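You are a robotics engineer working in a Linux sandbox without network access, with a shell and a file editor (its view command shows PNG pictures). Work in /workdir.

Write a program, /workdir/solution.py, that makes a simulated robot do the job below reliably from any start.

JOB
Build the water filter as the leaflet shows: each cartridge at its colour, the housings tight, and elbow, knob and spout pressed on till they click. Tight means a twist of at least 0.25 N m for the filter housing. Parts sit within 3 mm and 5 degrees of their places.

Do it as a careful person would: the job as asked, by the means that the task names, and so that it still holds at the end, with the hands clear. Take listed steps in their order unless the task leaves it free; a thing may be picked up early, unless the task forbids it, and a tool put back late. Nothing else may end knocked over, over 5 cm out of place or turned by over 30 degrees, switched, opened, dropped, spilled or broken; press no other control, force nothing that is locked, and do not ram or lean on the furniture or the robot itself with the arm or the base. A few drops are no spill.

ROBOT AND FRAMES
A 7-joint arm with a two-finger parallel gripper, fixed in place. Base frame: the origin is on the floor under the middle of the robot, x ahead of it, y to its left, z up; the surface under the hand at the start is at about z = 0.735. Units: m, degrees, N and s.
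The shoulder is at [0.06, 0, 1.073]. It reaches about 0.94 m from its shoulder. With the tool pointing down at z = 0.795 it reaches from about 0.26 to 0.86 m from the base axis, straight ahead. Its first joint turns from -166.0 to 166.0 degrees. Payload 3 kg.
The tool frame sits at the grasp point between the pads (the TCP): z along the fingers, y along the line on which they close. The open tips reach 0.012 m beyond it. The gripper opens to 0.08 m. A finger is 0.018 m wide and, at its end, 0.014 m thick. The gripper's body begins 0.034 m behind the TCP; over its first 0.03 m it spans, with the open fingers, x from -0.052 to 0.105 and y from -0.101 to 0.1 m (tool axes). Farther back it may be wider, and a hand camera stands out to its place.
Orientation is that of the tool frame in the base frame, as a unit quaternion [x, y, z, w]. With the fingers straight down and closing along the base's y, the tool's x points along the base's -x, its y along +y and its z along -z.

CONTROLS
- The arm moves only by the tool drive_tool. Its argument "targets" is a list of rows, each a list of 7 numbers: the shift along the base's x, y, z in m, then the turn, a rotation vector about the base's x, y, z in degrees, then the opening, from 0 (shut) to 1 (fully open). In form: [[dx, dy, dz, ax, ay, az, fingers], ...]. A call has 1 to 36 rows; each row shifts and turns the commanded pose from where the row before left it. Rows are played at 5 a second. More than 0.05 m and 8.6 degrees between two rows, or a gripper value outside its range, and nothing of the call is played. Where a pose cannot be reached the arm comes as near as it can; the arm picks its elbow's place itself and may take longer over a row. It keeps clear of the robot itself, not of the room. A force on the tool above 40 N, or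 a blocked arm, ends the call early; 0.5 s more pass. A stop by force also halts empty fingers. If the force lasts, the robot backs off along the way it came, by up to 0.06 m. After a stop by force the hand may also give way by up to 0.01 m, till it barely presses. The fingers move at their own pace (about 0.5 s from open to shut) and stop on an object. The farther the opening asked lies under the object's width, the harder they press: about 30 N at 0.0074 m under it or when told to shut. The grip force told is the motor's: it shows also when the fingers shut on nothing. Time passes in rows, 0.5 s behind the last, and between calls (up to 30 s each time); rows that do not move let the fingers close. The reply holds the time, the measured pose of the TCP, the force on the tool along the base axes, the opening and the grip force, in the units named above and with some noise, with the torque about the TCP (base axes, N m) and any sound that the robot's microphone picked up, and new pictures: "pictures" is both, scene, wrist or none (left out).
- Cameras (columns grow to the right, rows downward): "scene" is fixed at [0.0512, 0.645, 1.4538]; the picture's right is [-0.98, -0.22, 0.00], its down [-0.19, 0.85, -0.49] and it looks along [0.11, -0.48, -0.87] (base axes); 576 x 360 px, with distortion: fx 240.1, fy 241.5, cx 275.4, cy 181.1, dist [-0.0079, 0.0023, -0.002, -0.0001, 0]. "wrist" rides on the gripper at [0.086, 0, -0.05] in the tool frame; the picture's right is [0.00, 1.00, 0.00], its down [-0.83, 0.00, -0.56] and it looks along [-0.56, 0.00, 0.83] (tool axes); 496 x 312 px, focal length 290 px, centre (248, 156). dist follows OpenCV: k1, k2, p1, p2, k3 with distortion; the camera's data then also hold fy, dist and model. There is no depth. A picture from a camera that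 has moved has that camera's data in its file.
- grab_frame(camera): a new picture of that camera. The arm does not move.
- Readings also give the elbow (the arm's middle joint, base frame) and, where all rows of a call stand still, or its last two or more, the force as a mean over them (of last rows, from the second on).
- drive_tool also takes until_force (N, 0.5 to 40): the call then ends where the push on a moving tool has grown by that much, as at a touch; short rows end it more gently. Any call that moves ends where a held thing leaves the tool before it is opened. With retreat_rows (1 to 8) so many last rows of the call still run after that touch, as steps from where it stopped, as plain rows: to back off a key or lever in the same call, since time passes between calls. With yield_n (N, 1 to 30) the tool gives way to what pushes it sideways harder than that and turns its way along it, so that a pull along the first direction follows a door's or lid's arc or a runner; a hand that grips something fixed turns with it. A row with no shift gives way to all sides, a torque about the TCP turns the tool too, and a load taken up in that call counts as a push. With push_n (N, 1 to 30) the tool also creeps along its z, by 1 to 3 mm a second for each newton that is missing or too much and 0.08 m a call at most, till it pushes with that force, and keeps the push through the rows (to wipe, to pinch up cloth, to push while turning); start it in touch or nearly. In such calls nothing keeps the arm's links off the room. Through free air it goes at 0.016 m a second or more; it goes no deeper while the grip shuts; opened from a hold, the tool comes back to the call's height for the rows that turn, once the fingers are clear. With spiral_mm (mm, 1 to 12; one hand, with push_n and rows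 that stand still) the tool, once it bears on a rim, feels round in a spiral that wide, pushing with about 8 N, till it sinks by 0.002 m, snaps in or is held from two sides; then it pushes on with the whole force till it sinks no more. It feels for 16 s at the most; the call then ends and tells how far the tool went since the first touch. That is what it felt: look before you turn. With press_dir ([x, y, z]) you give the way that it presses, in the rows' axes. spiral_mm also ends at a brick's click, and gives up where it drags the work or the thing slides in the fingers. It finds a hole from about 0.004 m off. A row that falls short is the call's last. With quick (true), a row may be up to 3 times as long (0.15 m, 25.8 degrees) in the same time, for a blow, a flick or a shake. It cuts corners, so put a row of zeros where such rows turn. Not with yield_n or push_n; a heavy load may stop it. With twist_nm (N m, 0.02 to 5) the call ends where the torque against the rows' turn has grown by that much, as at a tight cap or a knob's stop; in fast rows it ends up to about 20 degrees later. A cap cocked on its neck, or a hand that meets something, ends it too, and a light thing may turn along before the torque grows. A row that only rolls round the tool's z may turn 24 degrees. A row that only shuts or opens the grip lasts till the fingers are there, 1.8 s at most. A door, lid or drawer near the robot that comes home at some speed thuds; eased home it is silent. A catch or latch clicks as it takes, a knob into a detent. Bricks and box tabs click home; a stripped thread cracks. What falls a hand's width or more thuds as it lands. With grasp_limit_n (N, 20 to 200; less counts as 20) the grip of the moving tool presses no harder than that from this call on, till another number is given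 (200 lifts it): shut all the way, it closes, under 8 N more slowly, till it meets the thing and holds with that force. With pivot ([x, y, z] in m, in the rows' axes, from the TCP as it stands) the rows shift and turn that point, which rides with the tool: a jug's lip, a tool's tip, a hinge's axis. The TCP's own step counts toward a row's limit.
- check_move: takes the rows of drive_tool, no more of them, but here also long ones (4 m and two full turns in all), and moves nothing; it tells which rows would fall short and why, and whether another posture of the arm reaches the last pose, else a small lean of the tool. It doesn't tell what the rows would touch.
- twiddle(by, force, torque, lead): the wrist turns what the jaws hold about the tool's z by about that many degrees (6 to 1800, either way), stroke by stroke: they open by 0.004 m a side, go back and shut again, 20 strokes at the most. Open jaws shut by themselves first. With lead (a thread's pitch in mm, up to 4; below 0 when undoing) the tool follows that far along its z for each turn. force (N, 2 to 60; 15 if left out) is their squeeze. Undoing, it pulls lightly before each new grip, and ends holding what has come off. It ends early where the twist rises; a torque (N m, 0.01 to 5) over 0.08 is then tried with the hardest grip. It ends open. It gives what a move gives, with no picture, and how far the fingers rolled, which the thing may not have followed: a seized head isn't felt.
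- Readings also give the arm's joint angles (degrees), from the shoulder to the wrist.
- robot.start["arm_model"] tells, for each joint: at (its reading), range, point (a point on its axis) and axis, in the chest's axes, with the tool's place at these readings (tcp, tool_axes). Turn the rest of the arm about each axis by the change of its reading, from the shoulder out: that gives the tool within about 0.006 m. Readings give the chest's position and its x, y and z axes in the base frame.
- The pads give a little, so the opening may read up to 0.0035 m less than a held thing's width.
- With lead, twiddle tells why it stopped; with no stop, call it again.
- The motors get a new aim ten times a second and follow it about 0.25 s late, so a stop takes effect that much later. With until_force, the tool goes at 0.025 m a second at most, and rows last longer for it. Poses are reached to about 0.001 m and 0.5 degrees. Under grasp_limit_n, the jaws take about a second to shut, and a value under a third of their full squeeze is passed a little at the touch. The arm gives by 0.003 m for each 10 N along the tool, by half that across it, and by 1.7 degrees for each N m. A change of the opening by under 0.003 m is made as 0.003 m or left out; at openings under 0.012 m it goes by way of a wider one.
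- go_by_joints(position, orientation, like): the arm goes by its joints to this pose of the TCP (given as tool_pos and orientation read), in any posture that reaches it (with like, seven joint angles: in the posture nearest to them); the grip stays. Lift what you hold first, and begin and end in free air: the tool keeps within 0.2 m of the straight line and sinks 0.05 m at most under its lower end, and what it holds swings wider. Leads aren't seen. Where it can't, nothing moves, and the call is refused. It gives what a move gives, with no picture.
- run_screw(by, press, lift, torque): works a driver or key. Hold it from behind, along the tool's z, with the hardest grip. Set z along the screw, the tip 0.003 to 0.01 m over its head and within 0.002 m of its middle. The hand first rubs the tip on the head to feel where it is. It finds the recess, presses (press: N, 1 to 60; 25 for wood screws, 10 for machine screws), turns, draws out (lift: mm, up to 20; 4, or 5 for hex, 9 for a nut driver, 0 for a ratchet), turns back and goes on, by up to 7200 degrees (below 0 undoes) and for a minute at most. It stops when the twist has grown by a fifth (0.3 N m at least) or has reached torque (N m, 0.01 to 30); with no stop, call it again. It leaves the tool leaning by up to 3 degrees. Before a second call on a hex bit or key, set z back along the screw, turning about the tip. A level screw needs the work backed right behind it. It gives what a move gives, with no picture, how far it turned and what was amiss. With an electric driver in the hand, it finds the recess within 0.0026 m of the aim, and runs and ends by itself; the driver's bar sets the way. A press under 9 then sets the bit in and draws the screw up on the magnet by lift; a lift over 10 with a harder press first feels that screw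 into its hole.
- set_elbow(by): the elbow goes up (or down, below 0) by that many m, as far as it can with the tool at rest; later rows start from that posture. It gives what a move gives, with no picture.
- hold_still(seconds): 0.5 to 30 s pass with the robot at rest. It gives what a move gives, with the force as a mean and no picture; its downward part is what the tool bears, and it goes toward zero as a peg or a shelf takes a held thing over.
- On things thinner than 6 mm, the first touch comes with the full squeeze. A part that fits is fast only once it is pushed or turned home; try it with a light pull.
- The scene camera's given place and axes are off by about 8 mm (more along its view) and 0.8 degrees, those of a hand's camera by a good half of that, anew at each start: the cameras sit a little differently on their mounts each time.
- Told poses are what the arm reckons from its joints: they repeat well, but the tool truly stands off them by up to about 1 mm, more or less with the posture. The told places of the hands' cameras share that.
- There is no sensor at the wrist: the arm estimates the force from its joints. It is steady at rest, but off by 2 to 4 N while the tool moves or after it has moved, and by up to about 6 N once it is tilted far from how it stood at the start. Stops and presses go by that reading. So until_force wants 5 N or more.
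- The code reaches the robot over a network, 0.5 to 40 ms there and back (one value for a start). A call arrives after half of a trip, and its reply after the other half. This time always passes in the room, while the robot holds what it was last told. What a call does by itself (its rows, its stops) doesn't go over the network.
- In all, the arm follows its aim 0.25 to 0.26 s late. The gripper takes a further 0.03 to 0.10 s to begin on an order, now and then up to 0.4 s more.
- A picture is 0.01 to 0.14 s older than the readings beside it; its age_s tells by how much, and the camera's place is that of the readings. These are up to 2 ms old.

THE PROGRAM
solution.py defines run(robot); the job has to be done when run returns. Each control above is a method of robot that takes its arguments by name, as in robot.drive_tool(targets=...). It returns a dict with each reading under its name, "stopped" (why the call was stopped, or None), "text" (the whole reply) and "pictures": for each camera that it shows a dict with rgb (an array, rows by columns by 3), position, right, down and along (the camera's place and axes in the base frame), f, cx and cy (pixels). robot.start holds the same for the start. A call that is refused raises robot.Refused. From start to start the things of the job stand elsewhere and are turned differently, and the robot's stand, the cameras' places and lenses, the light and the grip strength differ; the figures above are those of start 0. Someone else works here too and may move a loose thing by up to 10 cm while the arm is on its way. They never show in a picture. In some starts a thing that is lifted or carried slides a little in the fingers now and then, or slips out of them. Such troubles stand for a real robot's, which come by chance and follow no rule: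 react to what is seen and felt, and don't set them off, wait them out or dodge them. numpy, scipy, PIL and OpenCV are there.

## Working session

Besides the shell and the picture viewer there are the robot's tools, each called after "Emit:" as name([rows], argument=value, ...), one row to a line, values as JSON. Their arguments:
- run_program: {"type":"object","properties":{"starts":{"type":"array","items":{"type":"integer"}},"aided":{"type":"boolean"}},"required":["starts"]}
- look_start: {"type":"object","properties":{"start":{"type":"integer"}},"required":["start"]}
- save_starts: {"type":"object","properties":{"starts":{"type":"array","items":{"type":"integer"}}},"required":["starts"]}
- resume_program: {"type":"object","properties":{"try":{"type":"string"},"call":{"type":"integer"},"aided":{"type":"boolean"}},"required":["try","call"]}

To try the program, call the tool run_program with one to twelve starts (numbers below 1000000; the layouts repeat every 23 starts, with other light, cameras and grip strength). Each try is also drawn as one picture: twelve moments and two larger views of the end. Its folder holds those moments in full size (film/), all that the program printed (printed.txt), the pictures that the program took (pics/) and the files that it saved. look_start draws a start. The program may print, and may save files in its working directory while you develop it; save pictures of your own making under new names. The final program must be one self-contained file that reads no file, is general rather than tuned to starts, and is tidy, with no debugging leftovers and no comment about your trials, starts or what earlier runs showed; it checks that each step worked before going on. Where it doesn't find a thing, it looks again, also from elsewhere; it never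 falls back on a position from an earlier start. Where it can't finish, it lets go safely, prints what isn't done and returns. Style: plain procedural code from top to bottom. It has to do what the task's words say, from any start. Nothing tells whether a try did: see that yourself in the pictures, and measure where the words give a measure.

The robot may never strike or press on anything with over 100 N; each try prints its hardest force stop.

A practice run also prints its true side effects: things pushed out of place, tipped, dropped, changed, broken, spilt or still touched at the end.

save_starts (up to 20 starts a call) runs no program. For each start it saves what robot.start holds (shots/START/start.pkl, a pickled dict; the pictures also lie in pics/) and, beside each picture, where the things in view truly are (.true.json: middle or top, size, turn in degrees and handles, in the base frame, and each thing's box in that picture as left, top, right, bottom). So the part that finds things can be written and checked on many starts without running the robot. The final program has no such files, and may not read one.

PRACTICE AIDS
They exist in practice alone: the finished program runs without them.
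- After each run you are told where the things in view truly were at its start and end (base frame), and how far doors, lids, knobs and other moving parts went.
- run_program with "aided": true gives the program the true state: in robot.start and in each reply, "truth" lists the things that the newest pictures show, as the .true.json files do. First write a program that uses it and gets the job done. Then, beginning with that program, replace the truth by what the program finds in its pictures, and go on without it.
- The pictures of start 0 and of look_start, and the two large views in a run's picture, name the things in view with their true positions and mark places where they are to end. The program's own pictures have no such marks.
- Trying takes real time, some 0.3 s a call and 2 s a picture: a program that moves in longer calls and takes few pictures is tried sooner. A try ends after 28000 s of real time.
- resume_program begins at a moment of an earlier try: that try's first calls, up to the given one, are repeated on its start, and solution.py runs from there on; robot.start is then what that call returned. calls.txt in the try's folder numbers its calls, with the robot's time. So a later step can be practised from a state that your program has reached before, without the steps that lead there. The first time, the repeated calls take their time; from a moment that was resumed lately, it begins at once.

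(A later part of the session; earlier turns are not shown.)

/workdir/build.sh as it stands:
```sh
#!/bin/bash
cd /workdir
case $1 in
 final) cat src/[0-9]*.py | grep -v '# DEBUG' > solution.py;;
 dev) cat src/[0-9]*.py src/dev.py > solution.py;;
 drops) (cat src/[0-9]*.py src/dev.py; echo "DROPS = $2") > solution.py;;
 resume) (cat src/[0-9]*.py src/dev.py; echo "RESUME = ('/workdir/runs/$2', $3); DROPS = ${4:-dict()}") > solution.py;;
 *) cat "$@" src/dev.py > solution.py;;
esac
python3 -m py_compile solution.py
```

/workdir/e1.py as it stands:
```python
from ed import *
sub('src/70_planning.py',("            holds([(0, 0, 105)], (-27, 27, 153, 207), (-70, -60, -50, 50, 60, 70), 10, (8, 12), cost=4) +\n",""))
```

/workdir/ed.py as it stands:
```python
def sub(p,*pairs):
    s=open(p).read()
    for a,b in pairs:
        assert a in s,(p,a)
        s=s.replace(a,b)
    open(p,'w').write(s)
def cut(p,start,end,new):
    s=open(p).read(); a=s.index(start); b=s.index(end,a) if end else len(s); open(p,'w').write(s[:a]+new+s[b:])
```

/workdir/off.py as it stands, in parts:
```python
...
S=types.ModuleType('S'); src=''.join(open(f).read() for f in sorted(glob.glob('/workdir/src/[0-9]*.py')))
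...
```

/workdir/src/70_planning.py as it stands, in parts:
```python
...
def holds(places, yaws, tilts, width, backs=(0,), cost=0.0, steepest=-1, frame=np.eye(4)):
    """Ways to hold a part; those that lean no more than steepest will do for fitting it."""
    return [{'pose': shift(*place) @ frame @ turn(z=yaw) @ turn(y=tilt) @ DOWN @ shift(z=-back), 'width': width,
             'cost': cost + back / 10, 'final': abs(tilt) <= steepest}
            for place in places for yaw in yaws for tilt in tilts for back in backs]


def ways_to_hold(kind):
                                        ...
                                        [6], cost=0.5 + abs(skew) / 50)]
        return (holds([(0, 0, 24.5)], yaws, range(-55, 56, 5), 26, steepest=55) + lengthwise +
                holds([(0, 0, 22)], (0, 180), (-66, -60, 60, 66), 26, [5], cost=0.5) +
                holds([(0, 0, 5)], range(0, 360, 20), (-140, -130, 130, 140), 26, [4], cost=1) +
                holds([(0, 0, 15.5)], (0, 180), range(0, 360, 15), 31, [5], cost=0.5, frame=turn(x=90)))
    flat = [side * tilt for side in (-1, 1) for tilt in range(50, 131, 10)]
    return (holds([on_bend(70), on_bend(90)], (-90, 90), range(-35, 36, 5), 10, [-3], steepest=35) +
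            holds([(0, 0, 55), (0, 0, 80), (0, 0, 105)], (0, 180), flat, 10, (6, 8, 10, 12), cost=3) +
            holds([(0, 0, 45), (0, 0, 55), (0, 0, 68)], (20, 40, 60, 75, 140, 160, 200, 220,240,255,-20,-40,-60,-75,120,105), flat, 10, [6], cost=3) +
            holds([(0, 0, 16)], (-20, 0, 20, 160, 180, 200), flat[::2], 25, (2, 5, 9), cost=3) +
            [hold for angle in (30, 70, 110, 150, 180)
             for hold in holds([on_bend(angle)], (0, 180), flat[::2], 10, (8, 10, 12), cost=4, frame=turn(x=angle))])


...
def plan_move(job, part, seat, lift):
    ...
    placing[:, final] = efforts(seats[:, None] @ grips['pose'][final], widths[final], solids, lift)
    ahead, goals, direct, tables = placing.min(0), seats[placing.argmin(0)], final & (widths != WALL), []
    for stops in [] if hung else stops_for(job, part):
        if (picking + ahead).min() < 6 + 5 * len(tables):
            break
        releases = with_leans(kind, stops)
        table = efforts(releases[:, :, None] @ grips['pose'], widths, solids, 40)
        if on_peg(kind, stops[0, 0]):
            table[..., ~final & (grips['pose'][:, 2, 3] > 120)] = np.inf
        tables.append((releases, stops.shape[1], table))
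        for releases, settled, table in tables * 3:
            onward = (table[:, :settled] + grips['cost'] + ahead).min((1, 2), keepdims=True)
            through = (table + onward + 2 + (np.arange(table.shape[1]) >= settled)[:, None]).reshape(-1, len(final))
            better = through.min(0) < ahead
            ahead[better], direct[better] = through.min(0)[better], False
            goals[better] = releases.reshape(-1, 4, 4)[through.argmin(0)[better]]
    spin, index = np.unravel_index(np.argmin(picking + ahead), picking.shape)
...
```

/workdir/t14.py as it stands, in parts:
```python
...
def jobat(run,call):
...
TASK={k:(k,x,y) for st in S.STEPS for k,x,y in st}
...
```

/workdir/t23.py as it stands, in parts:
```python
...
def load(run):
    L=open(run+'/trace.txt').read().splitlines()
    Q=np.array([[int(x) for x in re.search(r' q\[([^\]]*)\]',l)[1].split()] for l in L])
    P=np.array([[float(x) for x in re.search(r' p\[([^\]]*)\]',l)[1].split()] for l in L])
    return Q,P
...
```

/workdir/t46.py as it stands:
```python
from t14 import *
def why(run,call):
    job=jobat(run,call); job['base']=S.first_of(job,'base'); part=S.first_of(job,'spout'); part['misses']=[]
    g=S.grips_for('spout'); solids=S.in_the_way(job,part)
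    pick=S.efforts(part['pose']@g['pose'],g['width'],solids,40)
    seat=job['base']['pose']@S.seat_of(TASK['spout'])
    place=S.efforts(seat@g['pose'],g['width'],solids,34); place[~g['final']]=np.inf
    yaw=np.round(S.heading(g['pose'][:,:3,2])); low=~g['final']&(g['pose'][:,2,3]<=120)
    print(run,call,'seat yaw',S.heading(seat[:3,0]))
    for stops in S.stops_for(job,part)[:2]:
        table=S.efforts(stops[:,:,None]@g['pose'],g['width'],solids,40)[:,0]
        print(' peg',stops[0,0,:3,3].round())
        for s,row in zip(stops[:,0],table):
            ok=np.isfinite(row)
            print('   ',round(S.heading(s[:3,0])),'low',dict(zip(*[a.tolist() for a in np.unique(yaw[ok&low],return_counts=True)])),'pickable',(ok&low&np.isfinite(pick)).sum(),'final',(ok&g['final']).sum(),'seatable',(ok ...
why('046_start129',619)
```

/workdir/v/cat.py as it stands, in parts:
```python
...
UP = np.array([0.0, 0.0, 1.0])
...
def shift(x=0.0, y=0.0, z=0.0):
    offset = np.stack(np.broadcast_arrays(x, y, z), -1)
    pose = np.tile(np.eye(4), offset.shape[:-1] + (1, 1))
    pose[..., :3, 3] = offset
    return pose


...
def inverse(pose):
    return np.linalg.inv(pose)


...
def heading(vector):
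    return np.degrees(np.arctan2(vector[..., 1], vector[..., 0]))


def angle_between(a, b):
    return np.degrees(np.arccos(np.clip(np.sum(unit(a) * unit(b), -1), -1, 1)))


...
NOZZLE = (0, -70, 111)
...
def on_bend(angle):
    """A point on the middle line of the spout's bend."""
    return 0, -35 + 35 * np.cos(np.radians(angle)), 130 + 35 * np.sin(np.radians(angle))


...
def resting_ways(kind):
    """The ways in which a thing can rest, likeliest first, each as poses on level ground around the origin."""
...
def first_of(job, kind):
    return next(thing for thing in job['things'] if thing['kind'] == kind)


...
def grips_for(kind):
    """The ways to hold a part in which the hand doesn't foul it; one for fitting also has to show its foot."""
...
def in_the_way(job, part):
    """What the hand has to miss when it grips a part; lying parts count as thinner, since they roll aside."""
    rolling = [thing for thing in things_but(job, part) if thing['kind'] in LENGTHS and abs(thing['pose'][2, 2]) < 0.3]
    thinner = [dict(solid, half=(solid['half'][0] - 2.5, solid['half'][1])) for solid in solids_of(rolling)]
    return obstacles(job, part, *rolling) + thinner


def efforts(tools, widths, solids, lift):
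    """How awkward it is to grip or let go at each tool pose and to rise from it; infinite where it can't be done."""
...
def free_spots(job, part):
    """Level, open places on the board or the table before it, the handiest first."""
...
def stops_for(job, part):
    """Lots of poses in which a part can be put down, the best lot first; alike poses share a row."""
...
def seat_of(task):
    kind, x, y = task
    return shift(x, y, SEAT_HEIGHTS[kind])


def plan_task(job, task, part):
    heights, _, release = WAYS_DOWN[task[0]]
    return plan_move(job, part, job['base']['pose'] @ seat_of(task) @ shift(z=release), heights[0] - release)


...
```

```bash
cd /workdir && cat > e3.py <<'EOF'
from ed import sub
sub('src/70_planning.py',
("""holds([(0, 0, 45), (0, 0, 55), (0, 0, 68)], (20, 40, 60, 75, 140, 160, 200, 220,240,255,-20,-40,-60,-75,120,105), flat, 10, [6], cost=3)""",
"""holds([(0, -70, 119)], range(30, 151, 15), (-75, -65, -55, 55, 65, 75), 10, [2], cost=3) + holds([(0, -70, 119)], range(210, 331, 15), (-75, -65, -55, 55, 65, 75), 10, [2], cost=3)"""))
EOF
PYTHONPATH=. python e3.py && ./build.sh dev && python t46.py | cut -c1-170 | grep -v 'low {} pickable 0 final 0';  python t44.py 2>&1 | grep -v '^    '
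```

```text
046_start129 619 seat yaw -44.945273934904876
 peg [952. 156. 760.]
    47 low {-0.0: 22} pickable 16 final 0 seatable 0
    152 low {180.0: 6} pickable 0 final 0 seatable 0
    159 low {180.0: 19} pickable 0 final 0 seatable 0
    167 low {180.0: 25} pickable 0 final 0 seatable 0
    174 low {180.0: 23} pickable 0 final 0 seatable 0
    -178 low {180.0: 27} pickable 0 final 0 seatable 0
    -171 low {180.0: 16} pickable 0 final 0 seatable 0
    -163 low {180.0: 19} pickable 0 final 0 seatable 0
    -156 low {180.0: 13} pickable 0 final 0 seatable 0
    -148 low {180.0: 23} pickable 0 final 0 seatable 0
    -141 low {180.0: 43} pickable 0 final 0 seatable 0
    -133 low {180.0: 22} pickable 0 final 0 seatable 0
    -118 low {} pickable 0 final 2 seatable 1
    -111 low {} pickable 0 final 6 seatable 3
    -103 low {150.0: 2} pickable 0 final 8 seatable 4
    -96 low {150.0: 2} pickable 0 final 10 seatable 5
    -88 low {135.0: 2, 150.0: 4} pickable 0 final 10 seatable 5
    -81 low {135.0: 2, 150.0: 4} pickable 0 final 10 seatable 5
    -73 low {45.0: 1, 120.0: 2, 135.0: 4, 150.0: 4} pickable 0 final 10 seatable 5
    -66 low {30.0: 1, 120.0: 4, 135.0: 4} pickable 0 final 5 seatable 5
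    -58 low {30.0: 1, 105.0: 2, 120.0: 4, 135.0: 2} pickable 0 final 5 seatable 5
    -51 low {105.0: 4, 120.0: 4} pickable 0 final 3 seatable 3
    -43 low {90.0: 2, 105.0: 4} pickable 0 final 1 seatable 1
    -36 low {75.0: 2, 90.0: 4, 105.0: 2} pickable 0 final 0 seatable 0
    -28 low {0.0: 6, 75.0: 2, 90.0: 4} pickable 4 final 0 seatable 0
    -21 low {-0.0: 19, 60.0: 2, 75.0: 4} pickable 7 final 0 seatable 0
    -13 low {-0.0: 25, 45.0: 2, 60.0: 4} pickable 10 final 0 seatable 0
    -6 low {-0.0: 23, 30.0: 2, 45.0: 2, 60.0: 4} pickable 9 final 0 seatable 0
    2 low {-0.0: 27, 30.0: 2, 45.0: 4} pickable 13 final 0 seatable 0
    9 low {-0.0: 16, 30.0: 4} pickable 10 final 0 seatable 0
    17 low {-0.0: 19} pickable 9 final 0 seatable 0
    24 low {0.0: 13} pickable 9 final 0 seatable 0
    32 low {0.0: 23} pickable 15 final 0 seatable 0
    39 low {-0.0: 43} pickable 29 final 0 seatable 0
 peg [855. 246. 784.]
    -45 low {105.0: 2, 120.0: 4, 135.0: 4, 150.0: 2} pickable 0 final 13 seatable 13
    -37 low {105.0: 4, 120.0: 4, 135.0: 4} pickable 0 final 13 seatable 13
    -30 low {90.0: 2, 105.0: 4, 120.0: 4} pickable 0 final 14 seatable 13
    -22 low {75.0: 2, 90.0: 4, 105.0: 4, 120.0: 2} pickable 0 final 15 seatable 11
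    -15 low {75.0: 2, 90.0: 4, 105.0: 4} pickable 0 final 16 seatable 10
    -7 low {60.0: 2, 75.0: 4, 90.0: 4} pickable 0 final 14 seatable 7
    0 low {60.0: 4, 75.0: 4, 90.0: 2} pickable 0 final 0 seatable 0
    8 low {45.0: 2, 60.0: 4, 75.0: 4} pickable 0 final 0 seatable 0
    15 low {45.0: 4, 60.0: 4} pickable 0 final 0 seatable 0
    23 low {30.0: 2, 45.0: 4} pickable 0 final 0 seatable 0
    30 low {30.0: 4, 45.0: 4} pickable 0 final 0 seatable 0
    38 low {30.0: 4} pickable 0 final 0 seatable 0
    45 low {} pickable 0 final 4 seatable 0
    53 low {0.0: 6, 20.0: 1} pickable 4 final 8 seatable 0
    60 low {-0.0: 28, 20.0: 1} pickable 16 final 10 seatable 0
    68 low {-0.0: 67} pickable 47 final 12 seatable 0
    75 low {-0.0: 85} pickable 61 final 14 seatable 0
    83 low {-0.0: 92} pickable 62 final 14 seatable 0
    90 low {0.0: 4} pickable 2 final 14 seatable 0
    98 low {-20.0: 1} pickable 0 final 14 seatable 0
    105 low {-20.0: 1} pickable 0 final 14 seatable 0
    113 low {} pickable 0 final 14 seatable 0
    120 low {} pickable 0 final 10 seatable 0
    128 low {} pickable 0 final 7 seatable 0
    135 low {} pickable 0 final 7 seatable 0
    143 low {} pickable 0 final 7 seatable 0
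    150 low {} pickable 0 final 5 seatable 0
    158 low {} pickable 0 final 5 seatable 0
    165 low {} pickable 0 final 6 seatable 0
    173 low {} pickable 0 final 2 seatable 0
    -60 low {120.0: 2, 135.0: 4, 150.0: 4} pickable 0 final 22 seatable 13
    -52 low {120.0: 4, 135.0: 4, 150.0: 4} pickable 0 final 14 seatable 13
046_start129 619 [853. 135. 758.] axis [-0.38 -0.92 -0.06] low (np.float64(746.2046500816446), np.float64(775.0194987188014)) n 724 oriented 305 reach 125 fingers 177 body 171 all 78
  plan w10 cost 22.1 rel 50 at [-9. -0. 88.] pick tilt 43 stop [952. 156. 760.] lean 0 | fetch NONE 7.6
046_start134 841 [816. 271. 789.] axis [-0.93  0.34  0.17] low (np.float64(746.9916875999184), np.float64(802.2129381838967)) n 724 oriented 43 reach 21 fingers 38 body 34 all 14
  plan NONE | fetch NONE 9.4
046_start134 865 [815. 251. 758.] axis [-0.97 -0.23 -0.06] low (np.float64(745.3632197880282), np.float64(775.1467996732338)) n 724 oriented 305 reach 110 fingers 49 body 78 all 8
  plan NONE | fetch NONE 9.2
046_start128 735 [772. 287. 813.] axis [-0.66 -0.71  0.24] low (np.float64(746.9915583910707), np.float64(830.2252269578381)) n 724 oriented 52 reach 2 fingers 52 body 31 all 1
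  plan NONE | fetch ROUGH w28 cost 3.7 rel 61 at [ 4.  0. 85.] pick tilt 15 stop [508. 170. 781.] lean 76 10.3
046_start128 778 [595. 161. 745.] axis [ 0.91 -0.41 -0.06] low (np.float64(733.949396841798), np.float64(762.7633218182979)) n 724 oriented 305 reach 242 fingers 208 body 265 all 170
  plan w10 cost 20.8 rel 50 at [-9.  0. 63.] pick tilt 43 stop [918. 275. 760.] lean 0 | fetch NONE 5.6
046_start128 840 [558. 183. 746.] axis [ 0.95 -0.31 -0.06] low (np.float64(734.2548990055882), np.float64(763.0664797032657)) n 724 oriented 305 reach 231 fingers 216 body 267 all 168
  plan w10 cost 20.7 rel 50 at [-9.  0. 63.] pick tilt 43 stop [915. 277. 760.] lean 0 | fetch NONE 5.9
046_start125 707 [687. 373. 798.] axis [-0.89  0.29  0.35] low (np.float64(739.436000727587), np.float64(821.146331359686)) n 724 oriented 61 reach 21 fingers 0 body 1 all 0
  plan NONE | fetch ROUGH w62 cost 8.0 rel 84 at [ 7.  5. 84.] pick tilt 15 stop [652.  12. 765.] lean 70 1.3
046_start125 809 [698. 372. 795.] axis [-0.85  0.34  0.41] low (np.float64(746.5488861965861), np.float64(821.6557618099832)) n 724 oriented 70 reach 38 fingers 0 body 1 all 0
  plan NONE | fetch NONE 1.1
```

```bash
cd /workdir && cat > t47.py <<'EOF'
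from t14 import *
import re
def last_jobs():
    out={}
    for r in sorted(glob.glob('/workdir/runs/04[256]_*')+glob.glob('/workdir/runs/03[4-9]_*')):
        n=int(r.split('start')[1])%23
        calls=sorted(int(re.findall(r'job(\d+)',f)[0]) for f in glob.glob(r+'/job*.pkl'))
        if not calls: continue
        job=pickle.load(open(f'{r}/job{calls[-1]}.pkl','rb'))
        kinds=[t['kind'] for t in job['things']]
        if 'spout' in kinds and 'knob' not in kinds and 'housing' not in kinds and 'source' not in job: out[n]=(os.path.basename(r),calls[-1])
    return out
if __name__=='__main__':
  for n,c in sorted(last_jobs().items()):
    if len(sys.argv)>1 and str(n) not in sys.argv[1:]: continue
    job=jobat(*c); job['base']=S.first_of(job,'base'); part=S.first_of(job,'spout'); part['misses']=[]; job['held']=None
    spot=S.free_spots(job,part)[0]
    res=[]
    for pose in (S.shift(*spot)@S.resting_ways('spout')[0][0],):
        part['pose']=pose; chain=[]
        for _ in range(5):
            plan=S.plan_task(job,TASK['spout'],part)
            if plan is None: chain.append('NONE'); break
            g=S.inverse(plan['pose'])@plan['tool']
            chain.append(f"{plan['cost']:.0f}:{g[:3,3].round().astype(int)}"+('' if plan['direct'] else f"->{plan['goal'][:3,3].round().astype(int)}@{S.heading(plan['goal'][:3,0]):.0f}"))
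            if plan['direct']: break
            part['pose']=plan['goal']
    print(n,c,'stand r',round(np.hypot(*(S.first_of(job,'stand')['pose'][:2,3]-[60,0]))),' | '.join(chain),flush=True)
EOF
time python t47.py
```

```text
0 ('038_start46', 649) stand r 873 12:[-9  0 88]->[879 305 760]@-32 | 1:[  0 -34 162]
1 ('039_start70', 669) stand r 867 11:[-9  0 88]->[873 303 760]@-34 | 1:[  0 -34 162]
2 ('038_start48', 614) stand r 874 12:[-9  0 88]->[876 312 760]@-28 | 2:[  0 -34 162]
3 ('038_start49', 633) stand r 779 11:[-8  0 61]->[ 723 -408  760]@31 | 3:[  0 -24 160]
4 ('039_start73', 805) stand r 876 12:[-9  0 88]->[913 203 760]@-37 | 2:[  0 -34 162]
5 ('039_start74', 714) stand r 850 10:[-9  0 88]->[875 240 760]@-42 | 0:[  0 -34 162]
6 ('039_start75', 633) stand r 874 12:[-9  0 88]->[876 310 760]@-28 | 2:[  0 -34 162]
7 ('034_start7', 1022) stand r 826 10:[-9  0 88]->[839 275 760]@-20 | 0:[  0 -34 162]
8 ('038_start54', 587) stand r 814 10:[-9  0 88]->[ 739 -449  760]@-111 | -0:[  0 -34 162]
9 ('046_start124', 785) stand r 843 11:[-9  0 88]->[870 233 760]@-48 | 0:[  0 -34 162]
10 ('046_start125', 827) stand r 809 10:[-9  0 88]->[807 310 760]@-5 | 0:[  0 -34 162]
11 ('046_start126', 633) stand r 895 19:[-10   0 111]->[912 275 760]@-28 | 6:[  0 -33 163]
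12 ('046_start127', 709) stand r 828 10:[-9  0 88]->[840 276 760]@-49 | -0:[  0 -34 162]
13 ('046_start128', 1280) stand r 898 21:[-8  0 61]->[915 276 760]@9 | 11:[ -2 -71 120]->[915 276 760]@-58 | 1:[  0 -34 162]
14 ('046_start129', 640) stand r 905 22:[-9  0 88]->[952 156 760]@-6 | 12:[ -1 -71 120]->[952 156 760]@-73 | 1:[  0 -34 162]
15 ('038_start61', 747) stand r 873 11:[-9  0 88]->[876 309 760]@-28 | 2:[  0 -34 162]
16 ('046_start131', 794) stand r 893 19:[-10   0 111]->[910 275 760]@-29 | 6:[  0 -33 163]
17 ('046_start132', 698) stand r 853 10:[-9  0 88]->[839 347 760]@-33 | 0:[  0 -34 162]
18 ('046_start133', 671) stand r 827 12:[-9  0 88]->[840 275 760]@-50 | 5:[  0 -35 162]
19 ('046_start134', 883) stand r 918 27:[-10   0 111]->[946 241 760]@-6 | 15:[ -1 -71 120]->[946 241 760]@-74 | 4:[  0 -34 162]
20 ('046_start135', 954) stand r 867 11:[-9  0 88]->[908 181 760]@-36 | 1:[  0 -34 162]
21 ('039_start67', 658) stand r 852 10:[-9  0 88]->[878 239 760]@-42 | 0:[  0 -34 162]
22 ('039_start68', 651) stand r 829 9:[-9  0 88]->[842 274 760]@-52 | -0:[  0 -34 162]
real	1m52.388s
user	1m52.187s
sys	0m0.147s
```

```bash
cd /workdir && grep -n "def resting_ways" -A16 src/60_finding.py && sed -i 's/for pose in (S.shift(\*spot)@S.resting_ways(.spout.)\[0\]\[0\],):/for pose in (S.shift(*spot)@S.resting_ways("spout")[int(os.environ.get("SIDE",0))][0],):/' t47.py && time SIDE=1 python t47.py
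```

```text
153:def resting_ways(kind):
154-    """The ways in which a thing can rest, likeliest first, each as poses on level ground around the origin."""
155-    yaws = turn(z=np.arange(0, 360, 10))
156-    if kind not in LENGTHS:
157-        return [turn(z=np.arange(0, 360, 4))]
158-    if kind == 'seal':
159-        leaning = yaws[::2, None] @ turn(y=[-12, -21, -35, -50, -65, -80]) @ shift(SHAPES[kind][0]['half'][0])
160-        return [shift(z=[0]), shift(z=[BOSS_TOP - SLAB]), leaning.reshape(-1, 4, 4)]
161-    if kind == 'spout':
162-        return [tipped(kind, FLAT_TILTS[kind], [spin]) for spin in (2.3, 177.7)]
163-    lying, upturned = tipped(kind, 90), yaws @ shift(z=LENGTHS[kind]) @ turn(x=180)
164-    if kind == 'elbow':
165-        return [yaws, tipped(kind, 90, [-100]), tipped(kind, 90, [100]), lying, tipped(kind, 54, [180]), upturned]
166-    return [yaws[:1], lying[:18] if kind in CARTRIDGES else lying] + [upturned[:1]] * (kind == 'knob')
167-
168-
169-def propped_ways(kind):
0 ('038_start46', 649) stand r 873 11:[ 9  0 88]->[879 305 760]@-114 | 2:[  0 -34 162]
1 ('039_start70', 669) stand r 867 10:[ 9  0 88]->[873 303 760]@-109 | 1:[  0 -34 162]
2 ('038_start48', 614) stand r 874 11:[ 9  0 88]->[876 312 760]@-110 | 2:[  0 -34 162]
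3 ('038_start49', 633) stand r 779 8:[ 8  0 61]->[ 723 -408  760]@-141 | -0:[  0 -34 162]
4 ('039_start73', 805) stand r 876 11:[ 9  0 88]->[913 203 760]@-119 | 2:[  0 -34 162]
5 ('039_start74', 714) stand r 850 9:[ 8  0 61]->[875 240 760]@-117 | 1:[  0 -34 162]
6 ('039_start75', 633) stand r 874 11:[ 9  0 88]->[876 310 760]@-110 | 2:[  0 -34 162]
7 ('034_start7', 1022) stand r 826 8:[ 8  0 61]->[839 275 760]@-110 | 0:[  0 -34 162]
8 ('038_start54', 587) stand r 814 8:[ 8  0 61]->[ 739 -449  760]@-156 | -0:[  0 -34 162]
9 ('046_start124', 785) stand r 843 8:[ 8  0 61]->[870 233 760]@-116 | 1:[  0 -34 162]
10 ('046_start125', 827) stand r 809 8:[ 8  0 61]->[807 310 760]@-95 | -0:[  0 -34 162]
11 ('046_start126', 633) stand r 895 NONE
12 ('046_start127', 709) stand r 828 8:[ 8  0 61]->[840 276 760]@-109 | 0:[  0 -34 162]
13 ('046_start128', 1280) stand r 898 NONE
14 ('046_start129', 640) stand r 905 NONE
15 ('038_start61', 747) stand r 873 11:[ 9  0 88]->[876 309 760]@-111 | 2:[  0 -34 162]
16 ('046_start131', 794) stand r 893 NONE
17 ('046_start132', 698) stand r 853 9:[ 8  0 61]->[839 347 760]@-108 | 1:[  0 -34 162]
18 ('046_start133', 671) stand r 827 10:[ 8  0 61]->[840 275 760]@-110 | 3:[  0 -23 160]
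19 ('046_start134', 883) stand r 918 NONE
20 ('046_start135', 954) stand r 867 10:[ 9  0 88]->[908 181 760]@-119 | 1:[  0 -34 162]
21 ('039_start67', 658) stand r 852 9:[ 8  0 61]->[878 239 760]@-117 | 1:[  0 -34 162]
22 ('039_start68', 651) stand r 829 8:[ 8  0 61]->[842 274 760]@-105 | 0:[  0 -34 162]
real	1m44.620s
user	1m44.697s
sys	0m0.090s
```

```bash
cd /workdir && cat > t48.py <<'EOF'
from t47 import *
J=last_jobs()
fam={'nozzle':S.holds([(0,-70,119)],range(0,360,15),(25,35,45,55,65,75),10,[2]),
     'bend':S.holds([S.on_bend(a) for a in (70,90,110,130,150)],(-90,90),range(-75,76,10),10,[-3,2]),
     'riser':S.holds([(0,0,z) for z in (80,105,119)],range(0,360,15),(55,65,75,85),10,[2,8])}
orig=S.ways_to_hold
for n in (11,13,14,16,19):
    job=jobat(*J[n]); job['base']=S.first_of(job,'base'); part=S.first_of(job,'spout'); job['held']=None
    solids=S.in_the_way(job,part); S.ways_to_hold=orig; g0=S.grips_for('spout')
    seat=job['base']['pose']@S.seat_of(TASK['spout']); place=S.efforts(seat@g0['pose'],g0['width'],solids,34); place[~g0['final']]=np.inf
    stops=S.stops_for(job,part)[0]; spin=S.heading(stops[:,0,:3,0]).round().astype(int)
    t0=S.efforts(stops@g0['pose'],g0['width'],solids,40)
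    side1=(g0['pose'][:,0,2]<-.3)&(np.abs(g0['pose'][:,1,3])<10)&(np.abs(g0['pose'][:,1,1])>.99)
    A=np.isfinite(t0[:,side1]).any(1); B=np.isfinite(t0+place).any(1)
    print(n,'side1',spin[A],'seatable',spin[B])
    for name,f in fam.items():
        S.ways_to_hold=lambda kind:f; g=S.grips_for('spout'); t=S.efforts(stops@g['pose'],g['width'],solids,40)
        c=t[A].min(0)+t[B].min(0)
        print('   ',name,np.isfinite(c).sum())
        for k in np.argsort(c)[:5]:
            if np.isfinite(c[k]): print('       ',g['pose'][k][:3,3].round(),'head',S.heading(g['pose'][k][:3,2]).round(),'tilt',S.angle_between(g['pose'][k][:3,2],-S.UP).round(),'cam',g['pose'][k][2,0].round(1),c[k].round(1),spin[np.isfinite(t[:,k])])
EOF
time python t48.py
```

```text
11 side1 [-133 -126 -118  152  159  167  174 -178 -171 -163 -156 -148 -141] seatable [-111 -103  -96  -88  -81  -73  -66  -58  -51  -43  -36  -28]
    nozzle 24
        [  0. -71. 121.] head 105.0 tilt 25.0 cam 0.4 1.6 [-126 -118 -111 -103  -96  -88  -81]
        [  0. -71. 121.] head 120.0 tilt 25.0 cam 0.4 1.7 [-133 -126 -118 -111 -103  -96  -43]
        [ -0. -71. 121.] head 90.0 tilt 35.0 cam 0.6 1.9 [-126 -118 -111 -103  -96  -88  -81  -73  -28  -21]
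        [ -0. -71. 120.] head 90.0 tilt 45.0 cam 0.7 2.0 [-126 -118 -111 -103  -96  -88  -81  -73  -66  -43  -36  -28  -21]
        [ -0. -71. 121.] head 90.0 tilt 25.0 cam 0.4 2.4 [-118 -111 -103  -96  -88  -81  -73  -66]
    bend 71
        [  0. -66. 149.] head 90.0 tilt 35.0 cam 0.6 1.9 [-118 -111 -103  -96  -88  -81  -73  -66  -28  -21]
        [ -0. -59. 158.] head 90.0 tilt 35.0 cam -0.6 2.0 [-118 -111 -103  -96  -88  -81  -73  -66  -58  -51  -43  -36  -28  -21]
        [  0. -67. 149.] head 90.0 tilt 45.0 cam 0.7 2.0 [-126 -118 -111 -103  -96  -88  -81  -66  -43  -36  -28  -21]
        [ -0. -64. 145.] head 90.0 tilt 35.0 cam 0.6 2.0 [-118 -111 -103  -96  -88  -81  -73  -66  -28  -21]
        [ -0. -63. 145.] head 90.0 tilt 45.0 cam 0.7 2.1 [-126 -118 -111 -103  -96  -88  -81  -66  -43  -36  -28  -21]
    riser 5
        [  7.  -2. 122.] head 165.0 tilt 65.0 cam 0.9 4.6 [-126 -118 -111 -103  167  174 -178 -171 -163]
        [  2.  -7. 108.] head 105.0 tilt 65.0 cam 0.9 4.7 [-126 -118 -111 -103  -66  -58  -51  -43]
        [  7.  -2. 108.] head 165.0 tilt 65.0 cam 0.9 4.7 [-126 -118 -111 -103  174 -178 -171 -163]
        [ 7. -2. 83.] head 165.0 tilt 65.0 cam 0.9 5.1 [-126 -118 -111 -178 -171]
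        [ 2. -1. 81.] head 150.0 tilt 65.0 cam 0.9 5.3 [-111 -103  -96 -163 -156]
13 side1 [ 159  167  174 -178 -171 -163 -156 -148 -141 -133 -126 -118] seatable [-111 -103  -96  -88  -81  -73  -66  -58  -51  -43  -36  -28]
    nozzle 22
        [  0. -71. 121.] head 120.0 tilt 25.0 cam 0.4 1.7 [-133 -126 -118 -111 -103  -96  -43]
        [  0. -71. 121.] head 105.0 tilt 25.0 cam 0.4 1.8 [-126 -118 -111 -103  -96  -88  -81]
        [ -0. -71. 121.] head 90.0 tilt 35.0 cam 0.6 2.0 [-118 -111 -103  -96  -88  -81  -73  -28  -21]
        [  0. -71. 121.] head 105.0 tilt 35.0 cam 0.6 2.3 [-133 -126 -118 -111 -103  -96  -88  -81  -43  -36]
        [ -0. -71. 121.] head 90.0 tilt 25.0 cam 0.4 2.7 [-118 -111 -103  -96  -88  -81  -73  -66]
    bend 49
        [  0. -67. 149.] head 90.0 tilt 45.0 cam 0.7 2.1 [-126 -118 -111 -103  -96  -88  -81  -66  -43  -36  -28  -21]
        [  0. -66. 149.] head 90.0 tilt 35.0 cam 0.6 2.1 [-118 -111 -103  -96  -88  -81  -73  -66  -21]
        [ -0. -63. 145.] head 90.0 tilt 45.0 cam 0.7 2.2 [-126 -118 -111 -103  -96  -88  -81  -66  -43  -36  -28  -21]
        [  0. -59. 158.] head 90.0 tilt 45.0 cam 0.7 2.2 [-126 -118 -111 -103  -96  -88  -81  -66  -43  -36  -28  -21]
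        [ -0. -64. 145.] head 90.0 tilt 35.0 cam 0.6 2.3 [-118 -111 -103  -96  -88  -81  -73  -66  -21]
    riser 5
        [  7.  -2. 122.] head 165.0 tilt 65.0 cam 0.9 4.6 [ 174 -178 -171 -163 -156 -126 -118 -111 -103]
        [  7.  -2. 108.] head 165.0 tilt 65.0 cam 0.9 4.9 [-178 -171 -163 -126 -118 -111 -103]
        [  2.  -7. 108.] head 105.0 tilt 65.0 cam 0.9 5.2 [-118 -111 -103  -66  -58  -51  -43]
        [ 7. -2. 83.] head 165.0 tilt 65.0 cam 0.9 5.3 [-171 -126 -118 -111]
        [ 2. -1. 81.] head 150.0 tilt 65.0 cam 0.9 5.6 [-156 -111 -103  -96]
14 side1 [ 152  159  167  174 -178 -171 -163 -156 -148 -141 -133] seatable [-118 -111 -103  -96  -88  -81  -73  -66  -58  -51  -43]
    nozzle 16
        [  0. -71. 121.] head 120.0 tilt 25.0 cam 0.4 2.5 [-133 -126 -118 -111 -103]
        [  0. -71. 121.] head 105.0 tilt 35.0 cam 0.6 2.9 [-133 -126 -118 -111 -103  -96  -88  -51  -43]
        [  1. -71. 121.] head 120.0 tilt 35.0 cam 0.6 3.0 [-141 -133 -126 -118 -111 -103  -66  -58  -51]
        [  1. -71. 121.] head 135.0 tilt 35.0 cam 0.6 3.0 [-148 -141 -133 -126  -81  -73  -66]
        [  1. -71. 121.] head 150.0 tilt 35.0 cam 0.6 3.2 [-156 -148 -141 -133  -96  -88  -81  -73]
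    bend 9
        [  0. -67. 149.] head 90.0 tilt 55.0 cam 0.8 3.7 [-133 -126 -118 -111 -103  -96  -88  -73  -58  -51  -43  -36  -28]
        [  0. -59. 158.] head 90.0 tilt 55.0 cam 0.8 3.9 [-133 -126 -118 -111 -103  -96  -88  -81  -73  -58  -51  -43  -36  -28]
        [ -0. -55. 155.] head 90.0 tilt 55.0 cam 0.8 4.0 [-133 -126 -118 -111 -103  -96  -88  -81  -73  -58  -51  -43  -36  -28]
        [ -0. -63. 146.] head 90.0 tilt 55.0 cam 0.8 4.1 [-133 -126 -118 -111 -103  -96  -88  -81  -73  -58  -51  -43  -36  -28]
        [  0. -49. 164.] head 90.0 tilt 65.0 cam 0.9 5.1 [-133 -126 -118 -111 -103  -51  -43  -36  -28]
    riser 2
        [  7.  -2. 122.] head 165.0 tilt 65.0 cam 0.9 5.5 [ 167  174 -178 -171 -163 -133 -126 -118]
        [  7.  -2. 108.] head 165.0 tilt 65.0 cam 0.9 5.8 [-178 -133 -126 -118]
16 side1 [ 151  159  166  174 -179 -171 -164 -156 -149 -141 -134 -126 -119] seatable [-111 -104  -96  -89  -81  -74  -66  -59  -51  -44  -36  -29]
    nozzle 23
        [  0. -71. 121.] head 105.0 tilt 25.0 cam 0.4 1.6 [-126 -119 -111 -104  -96  -89  -81]
        [  0. -71. 121.] head 120.0 tilt 25.0 cam 0.4 1.7 [-134 -126 -119 -111 -104  -96  -44]
        [ -0. -71. 121.] head 90.0 tilt 35.0 cam 0.6 1.9 [-126 -119 -111 -104  -96  -89  -81  -74  -66  -29  -21]
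        [  0. -71. 121.] head 105.0 tilt 35.0 cam 0.6 2.4 [-134 -126 -119 -111 -104  -96  -89  -81  -44  -36  -29]
        [ -0. -71. 121.] head 90.0 tilt 25.0 cam 0.4 2.4 [-119 -111 -104  -96  -89  -81  -74  -66]
    bend 52
        [  0. -66. 149.] head 90.0 tilt 35.0 cam 0.6 1.9 [-119 -111 -104  -96  -89  -81  -74  -66  -29  -21]
        [  0. -67. 149.] head 90.0 tilt 45.0 cam 0.7 2.0 [-126 -119 -111 -104  -96  -89  -81  -66  -44  -36  -29  -21]
        [ -0. -64. 145.] head 90.0 tilt 35.0 cam 0.6 2.0 [-119 -111 -104  -96  -89  -81  -74  -66  -21]
        [ -0. -63. 145.] head 90.0 tilt 45.0 cam 0.7 2.1 [-126 -119 -111 -104  -96  -89  -81  -66  -44  -36  -29  -21]
        [  0. -59. 158.] head 90.0 tilt 45.0 cam 0.7 2.1 [-126 -119 -111 -104  -96  -89  -81  -66  -44  -36  -29  -21]
    riser 5
        [  7.  -2. 122.] head 165.0 tilt 65.0 cam 0.9 4.5 [ 166  174 -179 -171 -164 -126 -119 -111 -104]
        [  7.  -2. 108.] head 165.0 tilt 65.0 cam 0.9 4.8 [-179 -171 -164 -126 -119 -111 -104]
        [  2.  -7. 108.] head 105.0 tilt 65.0 cam 0.9 5.0 [-119 -111 -104  -66  -59  -51  -44]
        [ 7. -2. 83.] head 165.0 tilt 65.0 cam 0.9 5.1 [-171 -119 -111 -104]
        [ 2. -1. 81.] head 150.0 tilt 65.0 cam 0.9 5.2 [-156 -104  -96]
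19 side1 [ 166  174 -179 -171 -164 -156 -149 -141] seatable [-104  -96  -89  -81  -74  -66  -59  -51  -44]
    nozzle 9
        [  1. -71. 120.] head 135.0 tilt 45.0 cam 0.7 3.3 [-141 -134 -126  -89  -81  -74  -66  -59]
        [  1. -71. 120.] head 150.0 tilt 45.0 cam 0.7 3.8 [-149 -141 -104  -96  -89  -81  -74]
        [  1. -71. 121.] head 150.0 tilt 35.0 cam 0.6 3.8 [-141 -134  -89  -81  -74]
        [  1. -70. 120.] head 165.0 tilt 45.0 cam 0.7 4.1 [-156 -149 -111 -104  -96  -89]
        [  1. -71. 121.] head 135.0 tilt 35.0 cam 0.6 4.3 [-141 -134 -126  -74  -66]
    bend 0
    riser 0
real	0m19.546s
user	0m19.643s
sys	0m0.088s
```

```bash
cd /workdir && cat > e3.py <<'EOF'
from ed import sub
sub('src/70_planning.py',
("""holds([(0, -70, 119)], range(30, 151, 15), (-75, -65, -55, 55, 65, 75), 10, [2], cost=3) + holds([(0, -70, 119)], range(210, 331, 15), (-75, -65, -55, 55, 65, 75), 10, [2], cost=3)""",
"""holds([np.add(NOZZLE, 8 * UP)], range(210, 331, 15), (35, 45, 55, 65), 10, [2], cost=3)"""))
EOF
PYTHONPATH=. python e3.py && ./build.sh dev && (SIDE=1 python t47.py 11 13 14 16 19 18 3 & SIDE=0 python t47.py 11 13 14 16 19 18 3 > a.txt; wait; cat a.txt)
```

```text
3 ('038_start49', 633) stand r 779 8:[ 8  0 61]->[ 723 -408  760]@-141 | -0:[  0 -34 162]
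11 ('046_start126', 633) stand r 895 NONE
13 ('046_start128', 1280) stand r 898 NONE
14 ('046_start129', 640) stand r 905 NONE
16 ('046_start131', 794) stand r 893 NONE
18 ('046_start133', 671) stand r 827 10:[ 8  0 61]->[840 275 760]@-110 | 3:[  0 -23 160]
19 ('046_start134', 883) stand r 918 NONE
3 ('038_start49', 633) stand r 779 11:[-8  0 61]->[ 723 -408  760]@31 | 3:[  0 -24 160]
11 ('046_start126', 633) stand r 895 19:[-10   0 111]->[912 275 760]@-28 | 6:[  0 -33 163]
13 ('046_start128', 1280) stand r 898 21:[-8  0 61]->[915 276 760]@9 | 11:[ -2 -71 120]->[915 276 760]@-58 | 1:[  0 -34 162]
14 ('046_start129', 640) stand r 905 22:[-9  0 88]->[952 156 760]@-6 | 12:[ -1 -71 120]->[952 156 760]@-73 | 1:[  0 -34 162]
16 ('046_start131', 794) stand r 893 19:[-10   0 111]->[910 275 760]@-29 | 6:[  0 -33 163]
18 ('046_start133', 671) stand r 827 12:[-9  0 88]->[840 275 760]@-50 | 5:[  0 -35 162]
19 ('046_start134', 883) stand r 918 27:[-10   0 111]->[946 241 760]@-6 | 15:[ -1 -71 120]->[946 241 760]@-74 | 4:[  0 -34 162]
```

```bash
cd /workdir && cat > e3.py <<'EOF'
from ed import sub
sub('src/70_planning.py',("(grips['pose'][:, 2, 3] > 120)","(grips['pose'][:, 2, 3] > 122)"))
EOF
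PYTHONPATH=. python e3.py && ./build.sh dev && (SIDE=1 python t47.py 11 13 14 16 19 18 3 & SIDE=0 python t47.py 11 13 14 16 19 18 3 > a.txt; wait; cat a.txt); python t44.py 2>&1 | grep -v '^    '
```

```text
3 ('038_start49', 633) stand r 779 8:[ 8  0 61]->[ 723 -408  760]@-141 | -0:[  0 -34 162]
11 ('046_start126', 633) stand r 895 17:[ 9  0 88]->[912 275 760]@-133 | 9:[  1 -71 120]->[912 275 760]@-58 | 1:[  0 -34 162]
13 ('046_start128', 1280) stand r 898 17:[ 9  0 88]->[915 276 760]@-133 | 10:[  1 -71 121]->[915 276 760]@-58 | 1:[  0 -34 162]
14 ('046_start129', 640) stand r 905 17:[ 9  0 88]->[952 156 760]@-148 | 10:[  1 -71 121]->[952 156 760]@-81 | 1:[  0 -34 162]
16 ('046_start131', 794) stand r 893 16:[ 9  0 88]->[910 275 760]@-134 | 9:[  1 -71 121]->[910 275 760]@-59 | 1:[  0 -34 162]
18 ('046_start133', 671) stand r 827 10:[ 8  0 61]->[840 275 760]@-110 | 3:[  0 -23 160]
19 ('046_start134', 883) stand r 918 20:[ 10   0 111]->[946 241 760]@-141 | 8:[  1 -71 121]->[849 331 785]@-53 | 0:[  0 -34 162]
3 ('038_start49', 633) stand r 779 11:[-8  0 61]->[ 723 -408  760]@31 | 3:[  0 -24 160]
11 ('046_start126', 633) stand r 895 17:[-9  0 88]->[912 275 760]@-13 | 9:[ -1 -71 121]->[912 275 760]@-66 | 1:[  0 -34 162]
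13 ('046_start128', 1280) stand r 898 18:[-9  0 88]->[915 276 760]@-13 | 9:[ -1 -71 121]->[915 276 760]@-66 | 1:[  0 -34 162]
14 ('046_start129', 640) stand r 905 19:[-9  0 88]->[952 156 760]@-21 | 10:[ -1 -71 121]->[952 156 760]@-73 | 1:[  0 -34 162]
16 ('046_start131', 794) stand r 893 18:[-9  0 88]->[910 275 760]@-14 | 9:[ -1 -71 121]->[910 275 760]@-66 | 1:[  0 -34 162]
18 ('046_start133', 671) stand r 827 12:[-9  0 88]->[840 275 760]@-50 | 5:[  0 -35 162]
19 ('046_start134', 883) stand r 918 23:[-11   0 109]->[946 241 760]@-14 | 8:[ -1 -71 121]->[849 331 785]@-60 | 0:[  0 -34 162]
046_start129 619 [853. 135. 758.] axis [-0.38 -0.92 -0.06] low (np.float64(746.2046500816446), np.float64(775.0194987188014)) n 706 oriented 305 reach 125 fingers 177 body 171 all 78
  plan w10 cost 19.1 rel 50 at [-9. -0. 88.] pick tilt 43 stop [952. 156. 760.] lean 0 | fetch NONE 5.4
046_start134 841 [816. 271. 789.] axis [-0.93  0.34  0.17] low (np.float64(746.9916875999184), np.float64(802.2129381838967)) n 706 oriented 43 reach 21 fingers 38 body 34 all 14
  plan w10 cost 31.9 rel 87 at [ 12. -45. 164.] pick tilt 28 stop [503.  65. 751.] lean 93 | fetch NONE 9.2
046_start134 865 [815. 251. 758.] axis [-0.97 -0.23 -0.06] low (np.float64(745.3632197880282), np.float64(775.1467996732338)) n 706 oriented 305 reach 110 fingers 49 body 78 all 8
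  plan w10 cost 31.6 rel 93 at [ 12. -21. 162.] pick tilt 6 stop [534.  34. 751.] lean 93 | fetch NONE 8.9
046_start128 735 [772. 287. 813.] axis [-0.66 -0.71  0.24] low (np.float64(746.9915583910707), np.float64(830.2252269578381)) n 706 oriented 52 reach 2 fingers 52 body 31 all 1
  plan NONE | fetch ROUGH w28 cost 3.7 rel 61 at [ 4.  0. 85.] pick tilt 15 stop [508. 170. 781.] lean 76 10.3
046_start128 778 [595. 161. 745.] axis [ 0.91 -0.41 -0.06] low (np.float64(733.949396841798), np.float64(762.7633218182979)) n 706 oriented 305 reach 242 fingers 208 body 265 all 170
  plan w10 cost 18.3 rel 50 at [-9.  0. 88.] pick tilt 43 stop [918. 275. 760.] lean 0 | fetch NONE 5.4
046_start128 840 [558. 183. 746.] axis [ 0.95 -0.31 -0.06] low (np.float64(734.2548990055882), np.float64(763.0664797032657)) n 706 oriented 305 reach 231 fingers 216 body 267 all 168
  plan w10 cost 18.3 rel 50 at [-9.  0. 88.] pick tilt 43 stop [915. 277. 760.] lean 0 | fetch NONE 5.6
046_start125 707 [687. 373. 798.] axis [-0.89  0.29  0.35] low (np.float64(739.436000727587), np.float64(821.146331359686)) n 706 oriented 61 reach 21 fingers 0 body 1 all 0
  plan NONE | fetch ROUGH w62 cost 8.0 rel 84 at [ 7.  5. 84.] pick tilt 15 stop [652.  12. 765.] lean 70 1.2
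046_start125 809 [698. 372. 795.] axis [-0.85  0.34  0.41] low (np.float64(746.5488861965861), np.float64(821.6557618099832)) n 706 oriented 70 reach 38 fingers 0 body 1 all 0
  plan NONE | fetch NONE 1.1
```

```bash
cd /workdir && cat src/dev.py && ./build.sh resume 046_start134 841
```

```text
# ---- development hook
import pickle as _pickle, traceback as _tb, time as _time
_run = run
np.set_printoptions(precision=2, suppress=True, linewidth=200)
class _Spy:
    def __init__(s, robot):
        s._r = robot; s.start = robot.start; s.Refused = robot.Refused; s.log = []; s.n = 0; s.sabotage = False; s.stream = open('log.pkl', 'wb'); s.truth = {}; s.last = robot.start; s.trace = open('trace.txt', 'w', buffering=1)
    def __getattr__(s, name):
        def call(**kw):
            if s.sabotage and name == 'drive_tool' and len(kw['targets']) > 3:
                s.sabotage = False; rows = [list(r) for r in kw['targets']]; k = int(_RNG.integers(2, len(rows)))
                rows = rows[:k + 1]; rows[-1][6] = min(s.last['gripper_width'] / 0.08 + 0.15, 1)
                r = s._r.drive_tool(targets=rows); heard = r.get('heard')
                r = dict(s._r.drive_tool(targets=[[0] * 7])); s.n += 1
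                r['stopped'] = f'FORCED in row {k}: the held thing left the tool; the commanded pose is now the measured one'; r['heard'] = heard
            else:
                r = getattr(s._r, name)(**kw)
            s.n += 1
            if 'tool_pos' in r: s.last = r
            if 'tool_pos' in r:
                rows = np.array(kw.get('targets', np.zeros((0, 7)))); tot = rows.sum(0)
                s.trace.write(f"{s.n} {len(rows)}r d{np.round(tot[:3]*1000,1)} a{np.round(tot[3:6],1)} o{rows[-1,6]*80 if len(rows) else 0:.0f} { {k:v for k,v in kw.items() if k!='targets'} or ''} -> p{np.round(np.array(r['tool_pos'])*1000,1)} q{np.round(r['joint angles']).astype(int)} f{r['contact_force']} w{r['gripper_width']*1000:.1f} g{r['gripper_force']} {(r['stopped'] or '')[:70]} {r.get('heard') or ''}\n")
            if r.get('stopped') and 'until_force' not in kw and 'twist_nm' not in kw: print(f'   [call {s.n} {name} stopped: {r["stopped"][:200]}]', s.last['tool_pos'], s.last['joint angles'])
            if r.get('heard'): print(f'   [call {s.n} heard {r["heard"]}]')
            if r.get('pictures'):
                s.log.append(dict(call=s.n, t=s.last['t'], tool_pos=s.last['tool_pos'], orientation=s.last['orientation'], joints=s.last['joint angles'], width=s.last['gripper_width'], pictures=r['pictures'], truth=r.get('truth', [])))
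                _pickle.dump(s.log[-1], s.stream); s.stream.flush(); s.log[-1]['pictures'] = None
            return r
        return call
def run(robot):
    global SPY
    SPY = _Spy(robot); t0 = _time.process_time()
    import contextlib
    with open('out.txt', 'w', buffering=1) as f, contextlib.redirect_stdout(f):
        try: _run(SPY) if not globals().get('RESUME') else _resume(SPY)
        except Exception: print('CRASH', _tb.format_exc())
    text = open('out.txt').read(); marks = [' '.join(l[3:].split())[:48] for l in text.splitlines() if l.startswith('!!')]
    print(len(marks), '' if DROPS else '; '.join(marks[:12]), text[text.index('CRASH'):][-700:] if 'CRASH' in text else text.splitlines()[-1])
    print('cpu', round(_time.process_time() - t0), 'calls', SPY.n, 'pictures', len(SPY.log), 't', SPY.last['t'], 'MB', __import__('resource').getrusage(0).ru_maxrss // 1000, 'forced', _FORCED)
_KIND={'filter base':'base','housing seal':'seal','sediment cartridge':'sediment','carbon cartridge':'carbon','mineral cartridge':'mineral','filter housing':'housing','spout':'spout','tap knob':'knob','inlet elbow':'elbow','seal rest':'rest','walnut pastry board':'board','spout stand':'stand'}
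_MID={'base':(0,0,36),'seal':(0,0,3),'sediment':(0,0,49),'carbon':(0,0,49),'mineral':(0,0,49),'housing':(0,0,61),'spout':(0,-31,85.5),'knob':(0,0,9.5),'elbow':(-5.5,0,16)}
def _err(th):
    T=[t for l in SPY.log[-3:] for t in l['truth'] if _KIND.get(t['name'])==th['kind']]
    if not T: return ''
    c=carry(th['pose'],_MID[th['kind']]); t=min(T[::-1],key=lambda t:np.linalg.norm(np.array(t['centre'])*1000-c))
    return f"err {c-np.array(t['centre'])*1000} yaw {wrap(heading(th['pose'][:3,0])-t['yaw']):.1f} tilt {angle_between(th['pose'][:3,2],UP):.0f}/{t['tilt']}"
def show_plan(job, task, part, plan):
    s=f"[{SPY.n} p{len(SPY.log)}] {task} at {middle_of(part).round()} up{part['pose'][2,2]:.2f} {_err(part)} "
    if plan:
        g=inverse(plan['pose'])@plan['tool']
        s+='ROUGH '*plan['rough']+f"w{plan['width']:.0f} cost {plan['cost']:.1f} tilt {np.degrees(np.arctan2(g[2,0],-g[2,2])):.0f} h {g[2,3]:.0f} yaw {heading(g[:3,1])-90:.0f} "+('direct' if plan['direct'] else f"stop {plan['goal'][:3,3].round()} up {plan['goal'][2,2]:.2f}")
    print(s if plan else s+'NO PLAN')
    _pickle.dump({k:v for k,v in job.items() if k not in ('robot','reply','survey')},open(f'job{SPY.n}.pkl','wb'))
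_HELD = []
def _held_err(job, views):
    part, tool = job['held'], views[-1]['tool']
    T = [t for t in SPY.log[-1]['truth'] if _KIND.get(t['name']) == part['kind'] and np.linalg.norm(np.array(t['centre']) * 1000 - tool[:3, 3]) < 110]
    _HELD.append(dict(kind=part['kind'], grip=job['grip'], n=len(views), pic=len(SPY.log) - 1, call=SPY.n)); _pickle.dump(_HELD, open('held.pkl', 'wb'))
    if not T: return ''
    c = carry(part['pose'], _MID[part['kind']]); t = min(T, key=lambda t: np.linalg.norm(np.array(t['centre']) * 1000 - c))
    return f"ERR {(c - np.array(t['centre']) * 1000).round(1)} tilt {angle_between(part['pose'][:3, 2], UP):.0f}/{t['tilt']}"
def _resume(robot):
    global survey
    folder, call = RESUME; SPY.n = call
    state = _pickle.load(open(f'{folder}/job{call}.pkl', 'rb'))
    views = [read_picture(dict(l, gripper_width=l['width'])) for l in _readlog(state.get('source', folder) + '/log.pkl')[:12]]
    def survey(job):
        job.update(state, survey=views, source=state.get('source', folder)); return True
    _run(robot)

def _readlog(path):
    out = []
    with open(path, 'rb') as f:
        while True:
            try: x = _pickle.load(f)
            except Exception: return out
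            out += x if isinstance(x, list) else [x]
DROPS, _FORCED, _RNG, _travel, _build = {}, {}, np.random.default_rng(), travel, build
def travel(job, goal):
    if job['held']:
        kind = job['held']['kind']; kind = 'cartridge' if kind in CARTRIDGES else kind
        chance, most = DROPS.get(kind, (0, 0))
        if _FORCED.get(kind, 0) < most and _RNG.random() < chance and separation(job['aim'], goal) > 70:
            SPY.sabotage = True; _FORCED[kind] = _FORCED.get(kind, 0) + 1
    done = _travel(job, goal); SPY.sabotage = False
    return done
def build(job):
    _build(job)
    while DROPS and 'base' in job and any(job['steps']):
        k = next(k for k, t in enumerate(job['steps']) if t); print('!! GIVEN UP', job['steps'][k], SPY.n); job.setdefault('given_up', []).extend(job['steps'][k]); job['steps'][k] = []
        global survey
        survey = lambda job: True
        _build(job)
    job['steps'].append(job.get('given_up', []))
```

Emit:
resume_program(try="046_start134", call=841, aided=true)

```text
start 134: the program ran to its end; ended at 3376 s after 556 calls; force stops 0; side effects: none; picture: runs/047_start134/film.png
truly, at the start (base frame, m): filter base middle [0.721, 0.424, 0.783], turned -45.0 degrees; housing seal middle [0.514, 0.441, 0.762], turned -45.0 degrees; sediment cartridge middle [0.955, 0.115, 0.784], turned 109.0 degrees; housing seal middle [0.576, 0.378, 0.762], turned -45.0 degrees; carbon cartridge middle [0.829, 0.177, 0.796], turned 115.0 degrees; housing seal middle [0.639, 0.316, 0.762], turned -45.0 degrees; mineral cartridge middle [0.815, -0.049, 0.752], turned -44.0 degrees; filter housing middle [0.451, 0.728, 0.768], turned 135.0 degrees; filter housing middle [0.52, 0.553, 0.774],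 turned 20.0 degrees; filter housing middle [0.382, 0.495, 0.774], turned -135.0 degrees; spout middle [0.912, 0.237, 0.845], turned -85.0 degrees; tap knob middle [0.735, 0.212, 0.756], turned -45.0 degrees; inlet elbow middle [0.7, 0.255, 0.763], turned -135.0 degrees
truly, at the end (base frame, m): filter base middle [0.7, 0.432, 0.783], turned -48.0 degrees; housing seal middle [0.76, 0.366, 0.784], turned -14.0 degrees; sediment cartridge middle [0.64, 0.499, 0.848], turned -44.0 degrees; housing seal middle [0.64, 0.498, 0.784], turned -56.0 degrees; carbon cartridge middle [0.7, 0.432, 0.848], turned 53.0 degrees; housing seal middle [0.7, 0.432, 0.784], turned -46.0 degrees; mineral cartridge middle [0.76, 0.365, 0.848], turned -124.0 degrees; filter housing middle [0.76, 0.365, 0.848], turned -168.0 degrees; filter housing middle [0.7, 0.432, 0.848], turned 81.0 degrees; filter housing middle [0.639, 0.499, 0.848], turned 62.0 degrees; spout middle [0.799, 0.31, 0.867], turned -48.0 degrees; tap knob middle [0.784, 0.297, 0.791], turned 12.0 degrees; inlet elbow middle [0.591, 0.553, 0.797], turned -49.0 degrees; spout stand middle [0.94, 0.23, 0.762], turned -40.0 degrees; walnut pastry board middle [0.693, 0.396, 0.741], turned -45.0 degrees; seal rest middle [0.579, 0.377, 0.753], turned -45.0 degrees
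6 pick_up: not lifted spout 854 stopped in row 4: ; dropped spout 854; push spout 875 [818.14 308.42 825.75] [768.14 30; push spout 912 [775.96 308.36 829.16] [730.96 23; base not seen spout 973; pick_up: bad grip spout 1094 9.2 The water filter is built.
cpu 207 calls 1397 pictures 162 t 3375.7 MB 371 forced {}
```

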